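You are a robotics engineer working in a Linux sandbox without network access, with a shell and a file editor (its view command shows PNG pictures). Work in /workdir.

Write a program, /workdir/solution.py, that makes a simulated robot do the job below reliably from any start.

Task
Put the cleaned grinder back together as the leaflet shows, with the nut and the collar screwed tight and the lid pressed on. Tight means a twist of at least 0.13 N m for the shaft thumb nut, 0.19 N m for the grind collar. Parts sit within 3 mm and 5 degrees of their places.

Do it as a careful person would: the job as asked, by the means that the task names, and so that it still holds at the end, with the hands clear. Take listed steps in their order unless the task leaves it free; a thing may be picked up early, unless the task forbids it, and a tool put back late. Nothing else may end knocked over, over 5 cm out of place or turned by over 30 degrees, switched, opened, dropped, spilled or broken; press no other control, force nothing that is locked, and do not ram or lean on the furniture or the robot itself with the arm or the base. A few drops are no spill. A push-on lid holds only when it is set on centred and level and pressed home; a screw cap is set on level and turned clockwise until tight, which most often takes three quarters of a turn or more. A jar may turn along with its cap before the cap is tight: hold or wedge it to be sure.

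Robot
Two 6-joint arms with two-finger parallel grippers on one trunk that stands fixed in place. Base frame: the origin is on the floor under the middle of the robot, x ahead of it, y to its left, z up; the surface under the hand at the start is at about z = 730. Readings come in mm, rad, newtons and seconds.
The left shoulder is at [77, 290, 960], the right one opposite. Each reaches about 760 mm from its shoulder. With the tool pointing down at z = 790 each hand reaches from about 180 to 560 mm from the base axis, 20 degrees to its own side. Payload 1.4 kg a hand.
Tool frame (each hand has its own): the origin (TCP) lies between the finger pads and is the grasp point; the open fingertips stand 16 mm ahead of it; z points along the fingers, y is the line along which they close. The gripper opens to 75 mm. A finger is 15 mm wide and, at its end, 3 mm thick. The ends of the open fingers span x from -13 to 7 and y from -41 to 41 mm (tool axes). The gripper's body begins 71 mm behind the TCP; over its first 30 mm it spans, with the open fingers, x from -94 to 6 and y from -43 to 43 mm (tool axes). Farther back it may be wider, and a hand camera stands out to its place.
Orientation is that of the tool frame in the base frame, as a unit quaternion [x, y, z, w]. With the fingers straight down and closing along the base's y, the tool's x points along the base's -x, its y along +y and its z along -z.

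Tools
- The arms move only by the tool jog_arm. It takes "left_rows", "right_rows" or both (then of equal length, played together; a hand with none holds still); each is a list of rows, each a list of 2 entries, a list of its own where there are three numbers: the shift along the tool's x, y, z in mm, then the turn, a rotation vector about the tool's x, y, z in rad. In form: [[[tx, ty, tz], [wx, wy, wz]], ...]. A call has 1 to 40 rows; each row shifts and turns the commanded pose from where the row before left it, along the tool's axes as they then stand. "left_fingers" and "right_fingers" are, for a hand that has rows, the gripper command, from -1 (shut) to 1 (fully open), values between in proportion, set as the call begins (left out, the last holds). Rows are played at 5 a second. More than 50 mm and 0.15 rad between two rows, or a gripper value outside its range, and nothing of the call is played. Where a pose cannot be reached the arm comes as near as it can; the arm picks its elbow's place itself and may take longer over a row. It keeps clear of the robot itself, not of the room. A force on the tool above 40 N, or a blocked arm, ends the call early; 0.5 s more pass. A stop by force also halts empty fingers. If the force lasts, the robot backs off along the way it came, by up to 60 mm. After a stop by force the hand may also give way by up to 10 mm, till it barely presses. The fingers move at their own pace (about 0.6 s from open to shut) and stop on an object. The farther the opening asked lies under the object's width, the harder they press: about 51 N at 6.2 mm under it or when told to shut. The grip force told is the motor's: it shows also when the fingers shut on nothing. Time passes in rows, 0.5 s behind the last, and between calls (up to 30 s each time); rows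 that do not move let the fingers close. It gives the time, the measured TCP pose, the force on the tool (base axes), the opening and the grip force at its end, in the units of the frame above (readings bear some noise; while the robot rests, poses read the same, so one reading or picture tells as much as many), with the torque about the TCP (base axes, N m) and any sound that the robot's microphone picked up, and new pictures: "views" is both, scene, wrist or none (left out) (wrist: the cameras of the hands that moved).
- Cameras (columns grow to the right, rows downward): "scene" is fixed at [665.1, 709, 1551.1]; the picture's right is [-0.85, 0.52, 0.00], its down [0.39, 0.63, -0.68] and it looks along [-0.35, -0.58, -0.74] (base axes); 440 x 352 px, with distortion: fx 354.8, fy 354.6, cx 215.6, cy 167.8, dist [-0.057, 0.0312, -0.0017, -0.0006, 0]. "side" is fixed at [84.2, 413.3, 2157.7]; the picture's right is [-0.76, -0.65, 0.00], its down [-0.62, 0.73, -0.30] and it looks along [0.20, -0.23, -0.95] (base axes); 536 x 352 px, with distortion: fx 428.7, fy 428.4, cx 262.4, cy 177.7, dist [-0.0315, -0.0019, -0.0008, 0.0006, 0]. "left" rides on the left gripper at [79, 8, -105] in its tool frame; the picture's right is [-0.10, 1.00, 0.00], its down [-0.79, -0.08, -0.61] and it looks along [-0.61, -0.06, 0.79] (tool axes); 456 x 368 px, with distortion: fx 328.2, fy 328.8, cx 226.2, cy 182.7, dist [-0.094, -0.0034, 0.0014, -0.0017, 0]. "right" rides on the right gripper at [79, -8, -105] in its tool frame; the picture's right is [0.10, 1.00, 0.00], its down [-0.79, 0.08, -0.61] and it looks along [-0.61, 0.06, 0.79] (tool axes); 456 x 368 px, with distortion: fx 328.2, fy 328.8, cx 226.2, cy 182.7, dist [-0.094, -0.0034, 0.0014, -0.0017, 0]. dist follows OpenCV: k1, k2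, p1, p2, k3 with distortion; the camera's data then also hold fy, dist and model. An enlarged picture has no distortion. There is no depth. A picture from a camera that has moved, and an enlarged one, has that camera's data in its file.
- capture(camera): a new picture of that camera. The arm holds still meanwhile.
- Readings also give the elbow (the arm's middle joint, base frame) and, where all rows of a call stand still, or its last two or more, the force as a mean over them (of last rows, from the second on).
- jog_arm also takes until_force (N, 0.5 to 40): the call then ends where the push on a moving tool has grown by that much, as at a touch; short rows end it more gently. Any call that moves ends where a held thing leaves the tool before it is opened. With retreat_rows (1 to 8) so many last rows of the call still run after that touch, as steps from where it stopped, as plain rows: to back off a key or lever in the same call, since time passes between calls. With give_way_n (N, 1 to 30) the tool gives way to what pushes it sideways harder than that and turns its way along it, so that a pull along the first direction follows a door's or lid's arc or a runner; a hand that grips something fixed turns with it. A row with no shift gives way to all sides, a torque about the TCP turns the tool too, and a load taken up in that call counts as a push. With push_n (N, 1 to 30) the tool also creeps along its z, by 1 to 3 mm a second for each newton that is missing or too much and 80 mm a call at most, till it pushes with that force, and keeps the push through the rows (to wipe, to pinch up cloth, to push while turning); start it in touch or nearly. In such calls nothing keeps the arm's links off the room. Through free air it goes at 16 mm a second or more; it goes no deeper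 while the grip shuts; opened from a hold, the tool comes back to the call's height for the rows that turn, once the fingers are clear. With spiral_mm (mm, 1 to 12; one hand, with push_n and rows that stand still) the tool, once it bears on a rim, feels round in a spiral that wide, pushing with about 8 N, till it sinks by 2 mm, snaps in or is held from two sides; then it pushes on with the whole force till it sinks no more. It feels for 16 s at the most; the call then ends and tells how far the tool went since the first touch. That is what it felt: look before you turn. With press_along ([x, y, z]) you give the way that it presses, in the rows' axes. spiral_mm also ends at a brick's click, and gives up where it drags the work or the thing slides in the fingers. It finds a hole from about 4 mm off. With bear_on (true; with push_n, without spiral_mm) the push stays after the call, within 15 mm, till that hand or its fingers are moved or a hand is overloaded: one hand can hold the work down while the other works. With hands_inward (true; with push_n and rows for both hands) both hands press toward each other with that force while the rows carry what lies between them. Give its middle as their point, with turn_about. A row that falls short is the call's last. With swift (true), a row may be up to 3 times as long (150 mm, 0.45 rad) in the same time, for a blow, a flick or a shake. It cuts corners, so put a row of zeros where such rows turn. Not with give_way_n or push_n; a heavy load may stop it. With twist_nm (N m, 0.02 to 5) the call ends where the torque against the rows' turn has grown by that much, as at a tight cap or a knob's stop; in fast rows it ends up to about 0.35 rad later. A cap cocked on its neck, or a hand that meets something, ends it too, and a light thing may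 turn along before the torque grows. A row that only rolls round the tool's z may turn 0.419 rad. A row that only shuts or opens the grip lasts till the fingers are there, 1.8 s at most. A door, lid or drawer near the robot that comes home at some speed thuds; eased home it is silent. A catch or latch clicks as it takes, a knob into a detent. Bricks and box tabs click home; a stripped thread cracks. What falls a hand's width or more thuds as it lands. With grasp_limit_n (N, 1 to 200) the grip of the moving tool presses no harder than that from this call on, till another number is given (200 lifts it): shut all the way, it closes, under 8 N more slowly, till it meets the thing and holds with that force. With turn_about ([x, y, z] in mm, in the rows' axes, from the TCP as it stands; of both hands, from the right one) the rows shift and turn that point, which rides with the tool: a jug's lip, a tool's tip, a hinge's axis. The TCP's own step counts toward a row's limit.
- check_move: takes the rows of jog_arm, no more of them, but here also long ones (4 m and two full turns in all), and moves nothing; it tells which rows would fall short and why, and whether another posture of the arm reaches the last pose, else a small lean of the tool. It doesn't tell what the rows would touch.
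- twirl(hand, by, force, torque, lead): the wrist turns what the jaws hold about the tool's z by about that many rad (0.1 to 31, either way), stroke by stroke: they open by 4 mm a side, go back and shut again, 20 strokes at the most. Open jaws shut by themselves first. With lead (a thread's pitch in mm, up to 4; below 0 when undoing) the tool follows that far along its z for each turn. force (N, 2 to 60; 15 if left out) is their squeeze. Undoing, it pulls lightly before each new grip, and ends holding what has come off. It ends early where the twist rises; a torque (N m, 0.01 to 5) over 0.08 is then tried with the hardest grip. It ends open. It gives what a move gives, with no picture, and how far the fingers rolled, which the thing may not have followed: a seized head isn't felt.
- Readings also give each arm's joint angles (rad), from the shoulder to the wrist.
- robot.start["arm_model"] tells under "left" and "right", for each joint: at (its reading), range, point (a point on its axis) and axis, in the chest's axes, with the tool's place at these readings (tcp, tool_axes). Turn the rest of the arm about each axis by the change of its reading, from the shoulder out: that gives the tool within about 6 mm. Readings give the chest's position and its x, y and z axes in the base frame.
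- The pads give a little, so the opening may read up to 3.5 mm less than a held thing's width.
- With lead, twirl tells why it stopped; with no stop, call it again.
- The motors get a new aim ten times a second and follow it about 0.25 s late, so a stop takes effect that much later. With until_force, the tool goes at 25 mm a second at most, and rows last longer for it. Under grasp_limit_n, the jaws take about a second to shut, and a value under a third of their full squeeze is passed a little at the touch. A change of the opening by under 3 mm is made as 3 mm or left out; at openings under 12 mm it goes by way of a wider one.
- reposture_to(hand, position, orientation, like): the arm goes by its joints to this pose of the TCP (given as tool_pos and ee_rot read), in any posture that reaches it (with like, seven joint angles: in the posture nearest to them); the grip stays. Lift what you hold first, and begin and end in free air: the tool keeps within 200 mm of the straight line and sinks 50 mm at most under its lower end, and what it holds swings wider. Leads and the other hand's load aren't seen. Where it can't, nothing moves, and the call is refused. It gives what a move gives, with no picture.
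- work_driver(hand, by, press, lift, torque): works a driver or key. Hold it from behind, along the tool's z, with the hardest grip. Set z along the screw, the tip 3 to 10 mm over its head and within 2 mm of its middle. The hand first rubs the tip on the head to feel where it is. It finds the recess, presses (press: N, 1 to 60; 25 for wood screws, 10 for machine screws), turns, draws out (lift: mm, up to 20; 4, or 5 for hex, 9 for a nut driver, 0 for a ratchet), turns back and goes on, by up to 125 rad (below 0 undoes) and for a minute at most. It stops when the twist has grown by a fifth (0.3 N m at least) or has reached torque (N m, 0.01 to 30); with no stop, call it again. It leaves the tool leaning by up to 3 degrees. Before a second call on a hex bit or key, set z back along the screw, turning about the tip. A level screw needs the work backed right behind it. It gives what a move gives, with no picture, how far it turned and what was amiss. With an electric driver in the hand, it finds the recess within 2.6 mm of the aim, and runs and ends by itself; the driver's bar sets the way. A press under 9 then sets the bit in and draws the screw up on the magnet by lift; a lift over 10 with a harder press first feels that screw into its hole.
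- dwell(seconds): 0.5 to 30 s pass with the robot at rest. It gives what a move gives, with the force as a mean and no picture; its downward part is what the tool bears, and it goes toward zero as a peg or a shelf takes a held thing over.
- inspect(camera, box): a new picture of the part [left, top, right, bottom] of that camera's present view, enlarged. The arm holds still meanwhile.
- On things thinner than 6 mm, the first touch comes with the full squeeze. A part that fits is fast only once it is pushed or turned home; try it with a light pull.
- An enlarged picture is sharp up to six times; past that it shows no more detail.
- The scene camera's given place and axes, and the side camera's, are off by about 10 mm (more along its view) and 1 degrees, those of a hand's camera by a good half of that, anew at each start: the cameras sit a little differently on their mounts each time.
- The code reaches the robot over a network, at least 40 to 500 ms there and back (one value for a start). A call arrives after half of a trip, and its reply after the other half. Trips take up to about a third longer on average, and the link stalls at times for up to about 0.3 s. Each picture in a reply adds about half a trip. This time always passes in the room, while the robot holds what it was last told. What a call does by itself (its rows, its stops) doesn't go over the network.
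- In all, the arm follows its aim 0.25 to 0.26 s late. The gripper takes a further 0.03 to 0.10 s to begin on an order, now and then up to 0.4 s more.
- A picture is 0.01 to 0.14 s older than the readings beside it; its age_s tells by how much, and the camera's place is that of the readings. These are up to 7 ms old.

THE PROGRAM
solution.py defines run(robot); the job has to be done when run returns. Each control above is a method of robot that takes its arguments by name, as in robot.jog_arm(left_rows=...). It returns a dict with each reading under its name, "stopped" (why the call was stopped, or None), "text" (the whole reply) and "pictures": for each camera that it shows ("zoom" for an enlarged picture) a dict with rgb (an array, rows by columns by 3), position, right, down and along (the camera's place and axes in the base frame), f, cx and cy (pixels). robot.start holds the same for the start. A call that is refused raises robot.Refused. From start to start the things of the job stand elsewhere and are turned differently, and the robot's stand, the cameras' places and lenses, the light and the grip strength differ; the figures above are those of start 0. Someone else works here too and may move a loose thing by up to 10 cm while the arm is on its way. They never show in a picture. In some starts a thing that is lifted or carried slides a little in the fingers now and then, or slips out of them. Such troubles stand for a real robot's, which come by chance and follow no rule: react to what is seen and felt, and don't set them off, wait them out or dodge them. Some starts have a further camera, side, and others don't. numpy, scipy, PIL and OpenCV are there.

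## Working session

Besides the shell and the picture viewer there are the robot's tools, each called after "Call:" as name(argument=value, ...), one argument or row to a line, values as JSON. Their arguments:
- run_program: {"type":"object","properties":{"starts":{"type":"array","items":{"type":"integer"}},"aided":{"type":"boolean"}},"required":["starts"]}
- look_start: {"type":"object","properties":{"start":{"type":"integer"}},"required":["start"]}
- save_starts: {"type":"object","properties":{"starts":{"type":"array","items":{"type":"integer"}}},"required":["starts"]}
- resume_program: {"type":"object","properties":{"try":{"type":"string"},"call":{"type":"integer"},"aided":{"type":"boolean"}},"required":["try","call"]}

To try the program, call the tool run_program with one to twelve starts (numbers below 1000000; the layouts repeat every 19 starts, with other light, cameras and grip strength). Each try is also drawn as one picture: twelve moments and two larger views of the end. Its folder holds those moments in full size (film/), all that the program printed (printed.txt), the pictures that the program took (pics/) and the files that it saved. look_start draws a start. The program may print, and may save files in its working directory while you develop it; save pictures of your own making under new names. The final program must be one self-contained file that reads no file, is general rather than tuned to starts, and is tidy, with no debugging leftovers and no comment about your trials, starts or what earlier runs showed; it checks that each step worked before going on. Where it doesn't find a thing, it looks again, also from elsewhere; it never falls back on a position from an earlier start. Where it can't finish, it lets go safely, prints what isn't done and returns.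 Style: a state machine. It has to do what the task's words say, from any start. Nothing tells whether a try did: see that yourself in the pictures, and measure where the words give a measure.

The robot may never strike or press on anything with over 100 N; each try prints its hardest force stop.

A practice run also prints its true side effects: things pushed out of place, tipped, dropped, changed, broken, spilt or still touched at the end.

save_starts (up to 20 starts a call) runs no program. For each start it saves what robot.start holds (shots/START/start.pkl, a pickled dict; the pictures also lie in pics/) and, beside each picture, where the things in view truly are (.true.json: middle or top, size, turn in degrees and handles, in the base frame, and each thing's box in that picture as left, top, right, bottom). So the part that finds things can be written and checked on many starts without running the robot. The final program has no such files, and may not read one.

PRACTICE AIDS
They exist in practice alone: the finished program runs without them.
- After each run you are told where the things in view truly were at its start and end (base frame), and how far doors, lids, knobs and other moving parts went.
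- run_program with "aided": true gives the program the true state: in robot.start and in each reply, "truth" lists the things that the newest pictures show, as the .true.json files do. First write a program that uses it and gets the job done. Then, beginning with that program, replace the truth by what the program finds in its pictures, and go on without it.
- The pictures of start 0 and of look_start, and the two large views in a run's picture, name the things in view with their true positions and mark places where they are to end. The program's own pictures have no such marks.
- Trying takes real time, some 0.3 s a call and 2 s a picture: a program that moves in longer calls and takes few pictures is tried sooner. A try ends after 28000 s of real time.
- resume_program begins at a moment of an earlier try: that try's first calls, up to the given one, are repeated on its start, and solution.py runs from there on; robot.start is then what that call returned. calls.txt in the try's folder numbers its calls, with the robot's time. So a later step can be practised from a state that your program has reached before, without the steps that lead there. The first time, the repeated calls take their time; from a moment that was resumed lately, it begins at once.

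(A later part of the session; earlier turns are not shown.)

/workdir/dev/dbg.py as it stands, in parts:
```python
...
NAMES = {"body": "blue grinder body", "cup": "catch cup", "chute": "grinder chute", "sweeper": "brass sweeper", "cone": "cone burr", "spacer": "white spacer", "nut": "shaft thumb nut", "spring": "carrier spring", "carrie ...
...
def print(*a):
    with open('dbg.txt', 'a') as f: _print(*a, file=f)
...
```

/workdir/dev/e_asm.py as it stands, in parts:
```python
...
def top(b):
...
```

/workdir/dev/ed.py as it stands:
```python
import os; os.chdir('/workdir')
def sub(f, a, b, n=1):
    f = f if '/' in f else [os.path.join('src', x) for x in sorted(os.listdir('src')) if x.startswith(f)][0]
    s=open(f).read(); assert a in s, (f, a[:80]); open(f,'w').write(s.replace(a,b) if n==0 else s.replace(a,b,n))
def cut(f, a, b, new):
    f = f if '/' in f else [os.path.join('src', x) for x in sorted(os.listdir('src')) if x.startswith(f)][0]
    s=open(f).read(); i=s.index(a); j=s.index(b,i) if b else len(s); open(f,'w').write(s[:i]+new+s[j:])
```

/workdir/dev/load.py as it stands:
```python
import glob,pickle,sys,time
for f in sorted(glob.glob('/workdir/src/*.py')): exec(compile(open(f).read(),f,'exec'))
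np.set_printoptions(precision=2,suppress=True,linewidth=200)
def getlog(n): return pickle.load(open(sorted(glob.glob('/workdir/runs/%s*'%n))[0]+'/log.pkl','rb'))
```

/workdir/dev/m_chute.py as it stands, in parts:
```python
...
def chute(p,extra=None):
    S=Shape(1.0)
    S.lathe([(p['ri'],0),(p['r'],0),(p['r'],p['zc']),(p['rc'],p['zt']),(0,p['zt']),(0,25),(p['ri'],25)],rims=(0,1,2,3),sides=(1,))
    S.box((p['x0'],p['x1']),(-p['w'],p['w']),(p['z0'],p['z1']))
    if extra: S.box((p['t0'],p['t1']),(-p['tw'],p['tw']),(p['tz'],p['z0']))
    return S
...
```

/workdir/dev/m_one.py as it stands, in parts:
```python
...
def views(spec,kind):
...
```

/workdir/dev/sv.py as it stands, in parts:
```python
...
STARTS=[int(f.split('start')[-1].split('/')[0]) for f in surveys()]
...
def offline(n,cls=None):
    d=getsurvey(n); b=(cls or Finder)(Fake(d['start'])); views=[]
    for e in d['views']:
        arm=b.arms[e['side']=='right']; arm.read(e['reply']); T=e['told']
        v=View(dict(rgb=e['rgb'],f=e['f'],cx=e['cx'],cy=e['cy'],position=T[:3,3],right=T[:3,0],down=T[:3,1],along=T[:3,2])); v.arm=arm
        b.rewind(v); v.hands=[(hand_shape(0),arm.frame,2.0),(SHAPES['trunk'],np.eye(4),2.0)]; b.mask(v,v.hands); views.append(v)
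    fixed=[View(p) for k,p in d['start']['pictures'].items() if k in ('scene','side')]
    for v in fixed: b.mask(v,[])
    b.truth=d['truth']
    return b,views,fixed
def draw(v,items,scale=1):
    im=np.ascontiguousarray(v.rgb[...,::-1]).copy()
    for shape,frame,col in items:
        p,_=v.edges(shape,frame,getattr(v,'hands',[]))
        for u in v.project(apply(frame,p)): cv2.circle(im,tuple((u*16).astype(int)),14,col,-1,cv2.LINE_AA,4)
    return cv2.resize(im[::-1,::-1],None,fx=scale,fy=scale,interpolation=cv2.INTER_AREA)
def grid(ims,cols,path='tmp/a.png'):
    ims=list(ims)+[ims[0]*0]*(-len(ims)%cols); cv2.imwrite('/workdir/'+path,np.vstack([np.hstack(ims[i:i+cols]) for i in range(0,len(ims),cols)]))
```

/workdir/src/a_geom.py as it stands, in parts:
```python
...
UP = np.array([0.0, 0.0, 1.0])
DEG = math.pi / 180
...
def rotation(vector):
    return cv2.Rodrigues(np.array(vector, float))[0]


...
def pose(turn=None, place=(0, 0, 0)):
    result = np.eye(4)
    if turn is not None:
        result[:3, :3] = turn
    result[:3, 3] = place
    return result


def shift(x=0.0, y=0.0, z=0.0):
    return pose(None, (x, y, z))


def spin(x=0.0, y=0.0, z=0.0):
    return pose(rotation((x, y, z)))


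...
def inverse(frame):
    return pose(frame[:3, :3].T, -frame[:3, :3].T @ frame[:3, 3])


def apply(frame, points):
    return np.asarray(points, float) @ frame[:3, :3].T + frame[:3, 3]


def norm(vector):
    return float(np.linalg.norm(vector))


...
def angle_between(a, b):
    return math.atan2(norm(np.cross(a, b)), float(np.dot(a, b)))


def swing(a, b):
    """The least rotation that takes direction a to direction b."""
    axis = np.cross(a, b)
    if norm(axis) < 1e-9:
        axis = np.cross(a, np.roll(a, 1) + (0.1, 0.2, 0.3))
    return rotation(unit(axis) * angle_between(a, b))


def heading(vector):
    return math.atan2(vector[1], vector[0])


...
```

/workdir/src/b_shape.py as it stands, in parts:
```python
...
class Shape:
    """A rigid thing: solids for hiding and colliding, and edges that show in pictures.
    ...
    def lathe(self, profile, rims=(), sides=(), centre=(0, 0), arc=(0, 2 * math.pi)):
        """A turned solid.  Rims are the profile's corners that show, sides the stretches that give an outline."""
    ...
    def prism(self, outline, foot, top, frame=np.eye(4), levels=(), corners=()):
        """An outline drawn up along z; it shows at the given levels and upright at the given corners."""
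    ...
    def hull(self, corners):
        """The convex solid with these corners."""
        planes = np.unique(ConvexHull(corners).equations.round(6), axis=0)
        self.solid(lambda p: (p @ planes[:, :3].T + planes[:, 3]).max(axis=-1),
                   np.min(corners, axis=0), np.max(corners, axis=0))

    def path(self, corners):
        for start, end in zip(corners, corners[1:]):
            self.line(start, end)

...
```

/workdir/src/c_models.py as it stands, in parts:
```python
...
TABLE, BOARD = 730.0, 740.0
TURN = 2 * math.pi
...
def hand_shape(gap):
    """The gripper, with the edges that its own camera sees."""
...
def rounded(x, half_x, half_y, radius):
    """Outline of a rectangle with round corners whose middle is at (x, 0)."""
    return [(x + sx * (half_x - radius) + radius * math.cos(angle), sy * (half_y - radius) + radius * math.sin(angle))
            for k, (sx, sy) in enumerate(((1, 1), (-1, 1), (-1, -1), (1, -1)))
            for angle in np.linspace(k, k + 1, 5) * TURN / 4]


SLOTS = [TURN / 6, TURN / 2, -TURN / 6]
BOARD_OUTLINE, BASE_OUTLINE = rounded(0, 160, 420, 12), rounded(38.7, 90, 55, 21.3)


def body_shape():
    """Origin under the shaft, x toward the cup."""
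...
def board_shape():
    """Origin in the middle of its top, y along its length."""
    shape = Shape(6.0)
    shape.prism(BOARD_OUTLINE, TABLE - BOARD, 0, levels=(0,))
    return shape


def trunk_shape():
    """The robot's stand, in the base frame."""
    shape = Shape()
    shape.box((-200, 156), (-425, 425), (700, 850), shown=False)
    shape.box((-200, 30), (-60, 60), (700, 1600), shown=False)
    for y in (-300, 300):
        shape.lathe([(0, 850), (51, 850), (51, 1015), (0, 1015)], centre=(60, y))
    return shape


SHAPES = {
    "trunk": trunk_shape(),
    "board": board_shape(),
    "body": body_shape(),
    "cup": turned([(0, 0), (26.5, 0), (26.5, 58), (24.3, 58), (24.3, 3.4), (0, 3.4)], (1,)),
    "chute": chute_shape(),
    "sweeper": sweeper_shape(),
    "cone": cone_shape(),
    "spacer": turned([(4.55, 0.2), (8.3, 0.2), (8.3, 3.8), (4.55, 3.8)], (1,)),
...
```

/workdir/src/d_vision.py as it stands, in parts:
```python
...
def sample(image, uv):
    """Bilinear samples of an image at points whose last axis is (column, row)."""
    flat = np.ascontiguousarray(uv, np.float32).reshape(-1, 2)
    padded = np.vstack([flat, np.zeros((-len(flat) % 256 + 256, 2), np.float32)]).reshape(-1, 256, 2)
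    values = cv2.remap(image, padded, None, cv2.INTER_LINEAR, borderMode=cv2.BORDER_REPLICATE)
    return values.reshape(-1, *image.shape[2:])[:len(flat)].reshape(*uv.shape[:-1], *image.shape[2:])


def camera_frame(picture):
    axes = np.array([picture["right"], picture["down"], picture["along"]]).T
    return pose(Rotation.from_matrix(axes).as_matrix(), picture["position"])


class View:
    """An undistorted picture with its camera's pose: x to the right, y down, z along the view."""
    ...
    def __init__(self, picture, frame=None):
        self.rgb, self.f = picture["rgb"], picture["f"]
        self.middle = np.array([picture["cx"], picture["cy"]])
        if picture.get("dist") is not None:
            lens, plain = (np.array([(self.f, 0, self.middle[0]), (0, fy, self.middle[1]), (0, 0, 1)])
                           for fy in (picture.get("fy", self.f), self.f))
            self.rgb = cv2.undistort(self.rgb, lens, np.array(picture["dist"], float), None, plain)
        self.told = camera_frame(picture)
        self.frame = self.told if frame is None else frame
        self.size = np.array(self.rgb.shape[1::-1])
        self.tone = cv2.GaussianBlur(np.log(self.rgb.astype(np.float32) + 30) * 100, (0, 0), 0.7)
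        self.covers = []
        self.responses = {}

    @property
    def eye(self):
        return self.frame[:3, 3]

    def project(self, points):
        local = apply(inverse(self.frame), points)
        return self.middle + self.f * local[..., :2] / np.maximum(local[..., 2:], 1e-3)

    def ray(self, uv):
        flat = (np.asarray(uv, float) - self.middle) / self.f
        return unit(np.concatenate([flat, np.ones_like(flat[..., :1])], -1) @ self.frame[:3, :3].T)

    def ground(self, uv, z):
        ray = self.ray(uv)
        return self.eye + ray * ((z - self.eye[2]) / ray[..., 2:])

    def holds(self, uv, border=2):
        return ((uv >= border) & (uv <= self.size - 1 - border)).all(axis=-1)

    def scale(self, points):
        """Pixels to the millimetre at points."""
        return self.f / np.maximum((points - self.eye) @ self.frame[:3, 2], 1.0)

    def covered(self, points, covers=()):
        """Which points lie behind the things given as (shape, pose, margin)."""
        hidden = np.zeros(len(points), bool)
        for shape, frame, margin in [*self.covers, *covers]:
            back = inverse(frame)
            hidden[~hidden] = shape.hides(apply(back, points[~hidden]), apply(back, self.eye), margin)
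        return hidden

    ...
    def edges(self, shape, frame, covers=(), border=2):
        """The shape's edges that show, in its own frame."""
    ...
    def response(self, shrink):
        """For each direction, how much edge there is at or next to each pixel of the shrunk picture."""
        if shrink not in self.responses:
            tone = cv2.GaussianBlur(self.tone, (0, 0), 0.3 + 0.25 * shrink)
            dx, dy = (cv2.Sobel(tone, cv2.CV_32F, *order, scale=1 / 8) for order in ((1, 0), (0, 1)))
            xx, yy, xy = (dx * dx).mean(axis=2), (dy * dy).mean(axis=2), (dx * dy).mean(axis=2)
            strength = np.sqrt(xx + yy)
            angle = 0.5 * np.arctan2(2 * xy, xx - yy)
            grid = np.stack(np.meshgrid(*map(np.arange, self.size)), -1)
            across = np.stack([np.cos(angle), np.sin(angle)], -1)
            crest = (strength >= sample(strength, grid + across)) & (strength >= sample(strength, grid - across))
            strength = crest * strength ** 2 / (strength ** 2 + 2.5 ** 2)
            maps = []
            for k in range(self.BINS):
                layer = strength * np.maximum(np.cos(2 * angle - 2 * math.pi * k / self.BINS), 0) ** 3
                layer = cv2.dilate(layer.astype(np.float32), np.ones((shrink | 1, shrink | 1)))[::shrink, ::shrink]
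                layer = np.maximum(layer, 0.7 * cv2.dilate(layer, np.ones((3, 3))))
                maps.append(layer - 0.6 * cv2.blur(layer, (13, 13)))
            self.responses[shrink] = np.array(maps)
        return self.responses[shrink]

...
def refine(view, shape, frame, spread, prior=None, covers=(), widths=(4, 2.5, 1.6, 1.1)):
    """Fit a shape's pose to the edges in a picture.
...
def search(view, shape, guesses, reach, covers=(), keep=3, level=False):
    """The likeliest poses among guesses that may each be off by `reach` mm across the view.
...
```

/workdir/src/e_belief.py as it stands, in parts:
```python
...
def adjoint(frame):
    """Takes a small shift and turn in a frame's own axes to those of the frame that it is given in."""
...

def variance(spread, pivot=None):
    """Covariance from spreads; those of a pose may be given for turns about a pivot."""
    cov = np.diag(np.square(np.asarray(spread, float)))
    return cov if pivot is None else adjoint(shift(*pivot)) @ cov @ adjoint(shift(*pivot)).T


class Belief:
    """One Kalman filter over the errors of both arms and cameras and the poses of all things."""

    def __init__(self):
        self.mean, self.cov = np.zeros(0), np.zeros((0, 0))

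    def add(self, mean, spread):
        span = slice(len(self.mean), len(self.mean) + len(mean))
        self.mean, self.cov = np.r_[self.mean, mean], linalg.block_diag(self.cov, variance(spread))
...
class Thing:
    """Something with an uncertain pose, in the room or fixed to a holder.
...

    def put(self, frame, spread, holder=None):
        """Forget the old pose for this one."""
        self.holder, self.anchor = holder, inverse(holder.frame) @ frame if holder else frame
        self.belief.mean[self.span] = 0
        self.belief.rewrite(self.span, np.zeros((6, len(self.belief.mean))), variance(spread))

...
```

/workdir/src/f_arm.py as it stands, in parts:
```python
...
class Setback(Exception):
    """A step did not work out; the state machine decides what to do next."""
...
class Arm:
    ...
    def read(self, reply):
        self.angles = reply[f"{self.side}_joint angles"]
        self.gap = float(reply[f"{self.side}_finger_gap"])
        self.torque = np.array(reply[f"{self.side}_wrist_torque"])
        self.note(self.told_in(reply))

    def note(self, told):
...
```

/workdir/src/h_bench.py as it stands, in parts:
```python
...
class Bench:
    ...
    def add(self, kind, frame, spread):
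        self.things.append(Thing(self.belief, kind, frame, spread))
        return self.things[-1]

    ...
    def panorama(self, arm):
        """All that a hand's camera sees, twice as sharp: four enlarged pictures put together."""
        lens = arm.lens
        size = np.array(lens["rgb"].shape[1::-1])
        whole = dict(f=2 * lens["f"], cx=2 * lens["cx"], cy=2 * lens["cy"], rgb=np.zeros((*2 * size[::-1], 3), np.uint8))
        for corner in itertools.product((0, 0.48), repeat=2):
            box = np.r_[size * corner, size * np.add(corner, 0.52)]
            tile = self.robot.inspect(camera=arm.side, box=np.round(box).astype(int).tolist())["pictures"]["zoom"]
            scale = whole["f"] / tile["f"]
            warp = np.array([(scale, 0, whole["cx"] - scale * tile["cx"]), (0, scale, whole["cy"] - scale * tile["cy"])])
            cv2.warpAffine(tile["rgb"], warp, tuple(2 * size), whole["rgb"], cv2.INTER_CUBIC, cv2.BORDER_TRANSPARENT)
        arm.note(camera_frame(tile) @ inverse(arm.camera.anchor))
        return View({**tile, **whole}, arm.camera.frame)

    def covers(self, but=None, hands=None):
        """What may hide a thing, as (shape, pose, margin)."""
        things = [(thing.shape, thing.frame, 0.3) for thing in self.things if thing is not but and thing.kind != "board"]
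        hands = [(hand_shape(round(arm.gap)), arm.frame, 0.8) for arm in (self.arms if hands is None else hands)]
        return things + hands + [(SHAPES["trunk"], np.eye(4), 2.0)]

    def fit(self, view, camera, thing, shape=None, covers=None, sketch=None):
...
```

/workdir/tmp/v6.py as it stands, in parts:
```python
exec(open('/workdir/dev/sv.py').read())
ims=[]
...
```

View /workdir/tmp/a.png

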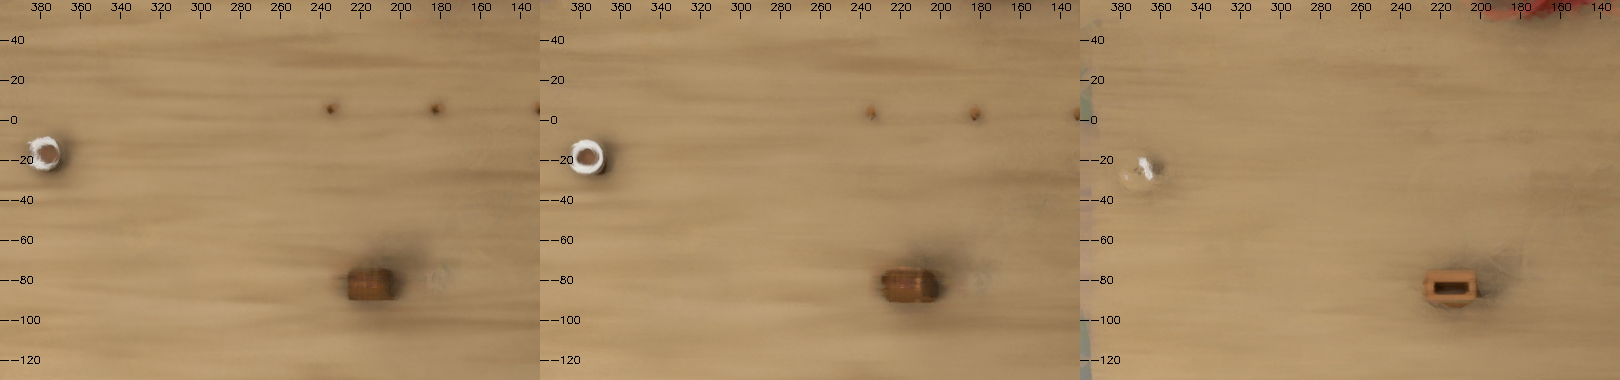

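```bash
cd /workdir; cp -r src bak/src_1005; cat > tmp/p1.py <<'EOF'
exec(open('/workdir/dev/ed.py').read())
sub('c_','''    shape.prism(BOARD_OUTLINE, TABLE - BOARD, 0, levels=(0,))
    return shape
''','''    shape.prism(BOARD_OUTLINE, TABLE - BOARD, 0, levels=(0,))
    shape.lathe([(0, 0), (5.5, 0), (5.5, 8), (0, 8)], centre=POST[:2])
    for y in (130, 182.5, 235):
        shape.lathe([(0, 0), (2, 0), (2, 6), (0, 6)], centre=(5, y))
    return shape


def dock_shape():
    """The board's holder for the chute."""
    shape = Shape()
    shape.box((-7.7, 7.7), (-12, 12), (0, 28))
    return shape


def leaflet_shape():
    """The card and its stand.  Origin on the table under the middle of its lower edge, x to its back."""
    shape = Shape(6.0)
    corners = [(x, y, z) for x, z in ((0, 0), (155, 268), (260, 0)) for y in (-212, 212)]
    shape.hull(corners)
    shape.path([corners[i] for i in (0, 2, 3, 1, 0)])
    return shape
''')
sub('c_','''BOARD_OUTLINE, BASE_OUTLINE = rounded(0, 160, 420, 12), rounded(38.7, 90, 55, 21.3)
''','''BOARD_OUTLINE, BASE_OUTLINE = rounded(0, 160, 420, 12), rounded(38.7, 90, 55, 21.3)
POST, DOCK = (-20, 375, 8), (-83.5, 215, 0)
''')
sub('c_','''    "body": body_shape(),''','''    "dock": dock_shape(),
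    "leaflet": leaflet_shape(),
    "body": body_shape(),''')
sub('d_','''        self.tone = cv2.GaussianBlur(np.log(self.rgb.astype(np.float32) + 30) * 100, (0, 0), 0.7)
        self.covers = []
        self.responses = {}
''','''        self.responses = {}

    @functools.cached_property
    def tone(self):
        return cv2.GaussianBlur(np.log(self.rgb.astype(np.float32) + 30) * 100, (0, 0), 0.7)

    def cut(self, point=None, radius=0.0):
        """A fresh view of this picture, or of its part within some millimetres of a point."""
        low, high = np.zeros(2, int), self.size
        if point is not None:
            uv, reach = self.project(point), radius * self.scale(point) + 12
            low, high = np.clip(uv - reach, 0, self.size - 16).astype(int), np.clip(uv + reach, 16, self.size).astype(int)
        part = copy.copy(self)
        vars(part).pop("tone", None)
        part.rgb, part.responses = self.rgb[low[1]:high[1], low[0]:high[0]], {}
        part.middle, part.size = self.middle - low, high - low
        return part

    def look_up(self, values, points):
        """What a map of the picture, at any size, holds for points; nothing outside the picture."""
        uv = self.project(points)
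        return self.holds(uv) * sample(values.astype(np.float32), (uv + 0.5) * values.shape[1] / self.size[0] - 0.5)

    def pixels(self, step):
        """The middles of the picture's blocks of so many pixels."""
        return np.stack(np.meshgrid(*((np.arange(size // step) + 0.5) * step - 0.5 for size in self.size)), -1)
''')
sub('d_','[*self.covers, *covers]','covers')
sub('d_','''        return self.eye + ray * ((z - self.eye[2]) / ray[..., 2:])''','''        return self.eye + ray * ((z - self.eye[2]) / np.minimum(ray[..., 2:], -0.01))''')
sub('d_','''            grid = np.stack(np.meshgrid(*map(np.arange, self.size)), -1)
            across = np.stack([np.cos(angle), np.sin(angle)], -1)
''','''            grid, across = self.pixels(1), np.stack([np.cos(angle), np.sin(angle)], -1)
''')
cut('e_','def variance(','class Belief','''def variance(spread, pivot=None):
    """Covariance from spreads; those of a pose may be given for turns about a point, or in the axes of a frame."""
    cov = np.diag(np.square(np.asarray(spread, float)))
    if pivot is None:
        return cov
    change = adjoint(pivot if np.ndim(pivot) == 2 else shift(*pivot))
    return change @ cov @ change.T


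''')
sub('e_','''    def put(self, frame, spread, holder=None):''','''    def put(self, frame, spread, holder=None, pivot=None):''')
sub('e_','''np.zeros((6, len(self.belief.mean))), variance(spread))''','''np.zeros((6, len(self.belief.mean))), variance(spread, pivot))''')
cut('h_','        for corner in itertools.product((0, 0.48)','    def covers','''        for corner in itertools.product((0, 0.48), repeat=2):
            box = np.r_[size * corner, size * np.add(corner, 0.52)]
            tile = self.robot.inspect(camera=arm.side, box=np.round(box).astype(int).tolist())["pictures"]["zoom"]
            scale = whole["f"] / tile["f"]
            warp = np.array([(scale, 0, whole["cx"] - scale * tile["cx"]), (0, scale, whole["cy"] - scale * tile["cy"])])
            layer = cv2.warpAffine(np.maximum(tile["rgb"], 1), warp, tuple(2 * size), None, cv2.INTER_CUBIC,
                                   cv2.BORDER_REPLICATE)
            inside = cv2.warpAffine(np.ones(size[::-1], np.uint8), warp, tuple(2 * size), None, cv2.INTER_NEAREST) > 0
            shared = inside & (whole["rgb"][..., 1] > 40)
            gain = np.median(whole["rgb"][shared] / np.maximum(layer[shared], 1), axis=0) if shared.sum() > 500 else 1
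            whole["rgb"][inside] = np.clip(layer[inside] * gain, 0, 255)
        arm.note(camera_frame(tile) @ inverse(arm.camera.anchor))
        return View({**tile, **whole}, arm.camera.frame)

''')
EOF
python3 tmp/p1.py; cat > src/k_find.py <<'EOF'


# ---------------------------------------------------------------- finding things

CELL = 5.0
GRID = np.stack(np.meshgrid(np.arange(120, 900, CELL), np.arange(-750, 750, CELL), indexing="ij"), -1)

# Colours are lightness, red over green and green over blue, each against the board's wood: a middle and a leeway.
SHADES = np.array([(1 / 3, 1 / 3, 1 / 3), (1, -1, 0), (0, 1, -1)], np.float32)
GREY = np.array([-12, -19, -28], np.float32)
STEEL, BRASS = ((-35, -10, -17), (110, 12, 19)), ((-30, 9, 64), (90, 15, 28))
BLUE, BLACK = ((-85, -39, -59), (70, 13, 15)), ((-170, -13, -25), (70, 12, 14))
COLOURS = {"body": BLUE, "carrier": ((-90, 78, -4), (80, 24, 25)), "hopper": BLUE, "guard": ((-45, 44, 58), (75, 16, 32)),
           "collar": STEEL, "bellows": BLACK, "cup": STEEL, "lid": ((-78, 28, 12), (45, 13, 17)), "ring": STEEL,
           "chute": BLACK, "sweeper": BRASS, "cone": STEEL, "nut": BRASS, "spacer": ((55, -15, -26), (40, 10, 13)),
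           "spring": STEEL}
PAPER = ((60, -15, -22), (40, 11, 15))

# Which of its own directions may point up when a part has been laid down or has fallen.
CHUTE_UPS = [(0, 1, 0), (0, -1, 0), (0, 0, -1), (1, 0, 0), (-0.39, 0, 0.92)]
FALLEN_UPS = [(0, 0, -1), (1, 0, 0)]


def votes_from(views, maps, z):
    """For each cell of the table's plan, the mean of what the views' maps tell about it at a height."""
    points = np.dstack([GRID, np.zeros(GRID.shape[:2]) + z])
    total, count = np.zeros(GRID.shape[:2]), np.zeros(GRID.shape[:2])
    for view, values in zip(views, maps):
        shown = view.look_up(view.open, points) * np.minimum(view.scale(points) / 1.5, 1) ** 2
        total, count = total + shown * view.look_up(values, points), count + shown
    return total / (count + 0.2), count


def footprint(votes, outline, yaw=0.0, seam=4):
    """For each cell, the mean of the votes under an outline that is put there, less that of a seam round it."""
    half = math.ceil(np.linalg.norm(outline, axis=1).max() / CELL) + seam + 1
    corners = np.array(outline) @ rotation((0, 0, yaw))[:2, :2].T / CELL + half
    inner = cv2.fillPoly(np.zeros((2 * half + 1,) * 2, np.float32), [np.round(corners[:, ::-1]).astype(np.int32)], 1)
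    outer = cv2.dilate(inner, np.ones((2 * seam + 1,) * 2)) - inner
    return cv2.filter2D(votes, -1, inner / inner.sum() - 0.5 * outer / outer.sum(), borderType=cv2.BORDER_CONSTANT)


def best_place(votes, outline, yaws, z):
    """The pose, at a height, in which an outline gathers the most votes; and how many."""
    rates = [footprint(votes, outline, yaw) for yaw in yaws]
    k = int(np.argmax([values.max() for values in rates]))
    return shift(*GRID.reshape(-1, 2)[rates[k].argmax()], z) @ spin(z=yaws[k]), rates[k].max()


def likeness(shade, colour):
    return np.clip(2 * (1.4 - np.linalg.norm((shade - np.float32(colour[0])) / np.float32(colour[1]), axis=-1)), 0, 1)


def level_axes(shape, frame):
    """The room's axes at the middle of a shape, in the shape's own frame."""
    return pose(frame[:3, :3].T, (shape.low + shape.high) / 2)


class Finder(Fastener):
    """Finding the board, the leaflet, the body and the parts in pictures of the table."""

    def overlook(self, arm, view):
        """Note in a view which pixels are not hidden by the robot itself."""
        view.arm = arm
        view.hands = [(hand_shape(round(arm.gap)), arm.frame, 2.0), (SHAPES["trunk"], np.eye(4), 2.0)]
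        ground = view.ground(view.pixels(8), TABLE)
        shown = ~view.covered(ground.reshape(-1, 3), view.hands).reshape(ground.shape[:2]) & (view.scale(ground) > 0.7)
        view.open = cv2.resize(cv2.erode(shown.astype(np.float32), np.ones((2, 2))), tuple(view.size // 2))
        view.shade = 100 * np.log(cv2.resize(view.rgb, tuple(view.size // 2), interpolation=cv2.INTER_AREA)
                                  + np.float32(8)) @ SHADES.T
        return view

    def rewind(self, view):
        """Think of the arm that took a picture as standing where it stood then."""
        view.arm.note(view.told @ inverse(view.arm.camera.anchor))
        view.frame = view.arm.camera.frame

    def off_board(self, points):
        """How far points lie outside the board's outline; below zero over it."""
        return (np.abs(apply(inverse(self.board.frame), points)[..., :2]) - self.board.shape.high[:2]).max(axis=-1)

    def support(self, points):
        return np.where(self.off_board(points) < 0, BOARD, TABLE)

    def on_table(self, points):
        """Whether points lie on the board or on the table round it."""
        return (self.off_board(points) < 220) & (apply(inverse(self.board.frame), points)[..., 0] > -215)

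    def find_board(self, views):
        """Find the board, and from its outline where each hand's camera truly was."""
        warmths = [np.log(view.rgb[..., 0] + np.float32(30)) - np.log(view.rgb[..., 2] + np.float32(30)) for view in views]
        wood = [warmth > np.percentile(warmth, 25) + 0.3 for warmth in (cv2.GaussianBlur(w, (0, 0), 0.7) for w in warmths)]
        frame, share = best_place(votes_from(views, wood, BOARD)[0], BOARD_OUTLINE, np.arange(-90, 90, 2) * DEG, BOARD)
        if share < 0.3:
            raise Setback("the board is not to be seen")
        self.board = self.add("board", frame, (12, 12, 0.1, 0.001, 0.001, 0.03))
        shown = [len(view.edges(self.board.shape, self.board.frame, view.hands)[0]) for view in views]
        for view, mask in ((views[i], wood[i]) for i in np.argsort(shown)[::-1]):
            self.rewind(view)
            labels = ndimage.label(ndimage.binary_opening(mask, iterations=3))[0]
            inner = view.project(apply(self.board.frame, np.mgrid[-120:121:20, -380:381:20, :1].reshape(3, -1).T))
            inner = inner[view.holds(inner)].astype(int)
            mask = np.isin(labels, np.setdiff1d(labels[inner[:, 1], inner[:, 0]], 0))
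            sketch = view.cut()
            sketch.tone = cv2.GaussianBlur(np.dstack([ndimage.binary_fill_holes(mask)] * 3) * np.float32(100), (0, 0), 1)
            view.placed = self.fit(view.cut(), view.arm.camera, self.board, covers=view.hands, sketch=sketch)
        self.things.append(Thing(self.belief, "dock", shift(*DOCK), (1, 1, 0.1, 0.001, 0.001, 0.01), self.board))

    def study(self, view):
        """Refer a view's colours to the board's wood, and note how much each pixel stands out from the bare top."""
        self.rewind(view)
        ground = view.ground(view.pixels(2), BOARD)
        beside = self.off_board(ground)
        near = (view.open > 0.9) & self.on_table(ground)
        view.odd = np.zeros_like(view.open)
        if near.sum() < 2000:
            view.open = view.odd
            return
        view.shade = view.shade - np.median((view.shade - (beside > 0)[..., None] * GREY)[near], axis=0)
        apart = []
        for plain, side in ((0 * GREY, -beside), (GREY, beside)):
            bare = (near & (side > 0) & (likeness(view.shade, (plain, (35, 8, 10))) > 0.5)).astype(np.float32)
            weights = cv2.blur(bare, (41, 41))[..., None]
            usual = (cv2.blur(view.shade * bare[..., None], (41, 41)) + 0.02 * plain) / (weights + 0.02)
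            apart.append(np.linalg.norm((view.shade - usual) / np.float32((26, 7, 9)), axis=-1) + 99 * (side < -6))
        view.odd = np.clip(np.minimum(*apart) - 1, 0, 1).astype(np.float32)
        for thing in self.things:
            self.blot(view, thing)

    def blot(self, view, thing):
        """What a known thing covers tells nothing about other things."""
        points = apply(thing.frame, thing.shape.points)
        points = points[(points - view.eye) @ view.frame[:3, 2] > 30]
        if thing is not self.board and len(points) > 2:
            outline = cv2.convexHull(np.round(view.project(points) / 2).astype(np.int32))
            cv2.fillPoly(view.open, [outline], 0)
            cv2.polylines(view.open, [outline], True, 0, 12 if thing.kind == "leaflet" else 3)

    def find_leaflet(self, views):
        papers = [cv2.morphologyEx(likeness(view.shade, PAPER), cv2.MORPH_CLOSE, np.ones((15, 15))) for view in views]
        votes = votes_from(views, papers, TABLE + 15)[0] * (np.abs(self.off_board(np.dstack([GRID, GRID[..., 0]])) - 80) < 130)
        frame, share = best_place(votes, rounded(40, 32, 210, 1), heading(self.board.frame[:3, 0]) + np.arange(-30, 31, 2) * DEG, TABLE)
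        if share > 0.25:
            leaflet = self.add("leaflet", frame, (8, 8, 0.1, 0.001, 0.001, 0.03))
            for view in views:
                self.blot(view, leaflet)
        return share

    def rests(self, kind, place, ups):
        """The poses, each with its spreads, in which a thing may lie at a place."""
        shape, beside = SHAPES[kind], self.off_board(place)
        radius, middle = norm((shape.high - shape.low)[:2]) / 2.8, (shape.low + shape.high) / 2 * (kind != "body")
        outward = [self.off_board(place + step) - beside for step in np.eye(3)]
        tilts = [0.0]
        if -0.7 * radius - 5 < beside < radius + 5 or kind == "body" and beside > -130:
            tilts += [min(share * (BOARD - TABLE) / radius, 0.6) for share in (0.5, 0.8)]
        rests = []
        for up, tilt in itertools.product(ups, tilts):
            period = TURN if norm(up[:2]) and not shape.period else shape.period
            for yaw in np.arange(0, period + 0.01, 0.17):
                frame = (shift(*place) @ spin(*tilt * np.cross(UP, outward)) @ spin(z=yaw) @ pose(swing(up, UP))
                         @ shift(*-middle))
                points = apply(frame, shape.points - UP * shape.points[:, 2].min())
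                heights = {(self.support(points) - points[:, 2]).max()}
                if not tilt and abs(beside - radius) < 6:
                    heights = {level - points[:, 2].min() for level in (TABLE, BOARD)}
                loose = 0.1 if len(tilts) > 1 or up[2] < 1 else 0.005
                rests += [(shift(z=height) @ frame, (4, 4, 0.3 + 20 * loose, loose, loose, 0.15)) for height in heights]
        held = {"spacer": [shift(*POST)], "chute": [shift(*DOCK) @ spin(z=yaw) @ shift(36, 0, 2) for yaw in (0, math.pi)]}
        return rests + [(self.board.frame @ local, (2, 2, 1, 0.02, 0.02, 0.05)) for local in held.get(kind, ())
                        if norm((self.board.frame @ local)[:2, 3] - place[:2]) < 35]

    def examine(self, kind, place, views, likes, ups):
        """Try a thing's shape at a place in the views that show it best.  Returns (merit, pose, spreads, views)."""
        shape = SHAPES[kind]
        size = norm(shape.high - shape.low) / 2
        around = place + 0.5 * size * np.vstack([np.eye(3), -np.eye(3), np.zeros(3)])
        worths = [view.look_up(view.open, around).mean() ** 3 * view.scale(place) for view in views]
        chosen = [i for i in np.argsort(worths)[:-4:-1] if worths[i] > 0.25 * max(worths)]
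        if not chosen:
            return 0.0, None, None, []
        cuts = [views[i].cut(place, 1.3 * size + 20) for i in chosen]
        covers = [views[i].hands + self.covers(hands=())[:-1] for i in chosen]
        tints = [cv2.dilate(likes[i], np.ones((5, 5))) for i in chosen]
        rests, best = self.rests(kind, place, ups), (0.0, None, None, [])
        for frame in search(cuts[0], shape, [rest[0] for rest in rests], 7 + 0.25 * size, covers[0], 3 + len(rests) // 15, True):
            spread = min(rests, key=lambda rest: abs(rest[0][2, 3] - frame[2, 3]) + norm(rest[0][:3, :3] - frame[:3, :3]))[1]
            stiffness, merits = np.linalg.inv(variance(spread, level_axes(shape, frame))), []
            for i, cut, cover, tint in zip(chosen, cuts, covers, tints):
                fit = refine(cut, shape, (search(cut, shape, [frame], 4, cover, 1) or [frame])[0] if merits else frame,
                             stiffness, frame, cover)
                points = apply(fit.frame, cut.edges(shape, fit.frame, cover)[0])
                merits.append((fit.score - 1 / math.sqrt(fit.count + 4)) * (0.4 + 0.6 * views[i].look_up(tint, points).mean())
                              if len(points) else 0)
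                frame = fit.frame if len(merits) == 1 else frame
            merit = np.average(merits, weights=[worths[i] for i in chosen])
            if merit > best[0]:
                best = merit, frame, spread, [views[i] for i in chosen]
        return best

    def locate(self, kind, views):
        """The likeliest finds of one kind of thing in the views, best first."""
        shape = SHAPES[kind]
        radius, height = (42, 70) if kind == "body" else (min((shape.high - shape.low)[:2]) / 2, shape.high[2] / 2)
        likes = [view.odd * likeness(view.shade, COLOURS[kind]) for view in views]
        cells = np.dstack([GRID, GRID[..., 0]])
        cells[..., 2] = self.support(cells) + height
        votes = votes_from(views, likes, cells[..., 2])[0]
        rates = footprint(votes, rounded(0, *[radius - 2] * 3), 0, 2) * self.on_table(cells)
        finds, least = [], max(0.06, 0.4 * rates.max())
        while len(finds) < 6 and rates.max() > least:
            place = cells.reshape(-1, 3)[rates.argmax()]
            rates[np.linalg.norm(GRID - place[:2], axis=-1) < radius + 8] = 0
            finds.append(self.examine(kind, place, views, likes, [UP] + (CHUTE_UPS if kind == "chute" else [])))
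        return sorted(finds, key=lambda find: -find[0])

    def adopt(self, thing, find, views):
        """Take a find for a thing."""
        _, frame, spread, shown = find
        thing.put(frame, spread, None, level_axes(thing.shape, frame))
        self.things.append(thing)
        for view in shown:
            self.rewind(view)
            self.fit(view.cut(thing.middle, norm(thing.shape.high - thing.shape.low)), view.arm.camera, thing,
                     covers=view.hands + self.covers(thing, ())[:-1])
        for view in views:
            self.blot(view, thing)
EOF
python3 - <<'EOF'
exec(open('/workdir/dev/ed.py').read())
cut('dev/sv.py',"        b.rewind(v); v.hands","def draw","""        b.rewind(v); views.append(b.overlook(arm,v))
    b.truth=d['truth']
    return b,views
""")
EOF
cat > dev/o_find.py <<'EOF'
exec(open('/workdir/dev/sv.py').read())
def terr(b,th):
    ts=[t for t in b.truth if t['name']==NAMES[th.kind]]
    if not ts: return None
    m=apply(th.frame,(38.7,0,87)) if th.kind=='body' else th.middle
    t=min(ts,key=lambda t:norm(m-t['centre'])); return m-t['centre'],angle_between(th.frame[:3,2],UP)/DEG,t['tilt']
for n in (map(int,sys.argv[1].split(',')) if len(sys.argv)>1 else STARTS):
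    t=time.time(); b,views=offline(n); b.find_board(views)
    for v in views: b.study(v)
    s='%d leaf %.2f '%(n,b.find_leaflet(views)); t1=time.time(); errs=[]
    for kind in list(COLOURS)+['spring']*2:
        f=b.locate(kind,views); s+=' | %s %s'%(kind[:4],'/'.join('%.0f'%(100*x[0]) for x in f[:2]))
        if f and f[0][0]>.3:
            th=Thing(b.belief,kind,np.eye(4),[1]*6); b.adopt(th,f[0],views); e=terr(b,th)
            if e:
                errs.append(e[0])
                if norm(e[0]-np.median(errs,0))>7 or abs(e[1]-e[2])>5: s+=' !!%s t%.0f/%d'%(e[0].round(),e[1],e[2])
        else: s+=' MISSING'
    print(s,'%.0f %.0f'%(t1-t,time.time()-t1),flush=True)
for v in views: b.rewind(v)
grid([draw(v,[(t.shape,t.frame,(0,255,0)) for t in b.things],.5) for v in views],4)
grid([(np.dstack([v.odd,v.odd*v.open,v.odd*v.open+.3*(1-v.open)])*250).astype(np.uint8)[::-1,::-1] for v in views],4,'tmp/b.png')
EOF
timeout 500 python3 dev/o_find.py 8
```

```text
8 leaf 0.55  | body 57/56 | carr 54 | hopp 60/15 | guar 62 | coll 61/16 | bell 47/16 | cup 50/15 | lid 55 | ring 59/17 | chut 70/68 | swee 68 | cone 68/56 | nut  MISSING | spac 73 | spri 73/62 | spri 62/57 | spri 57/29 5 116
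```

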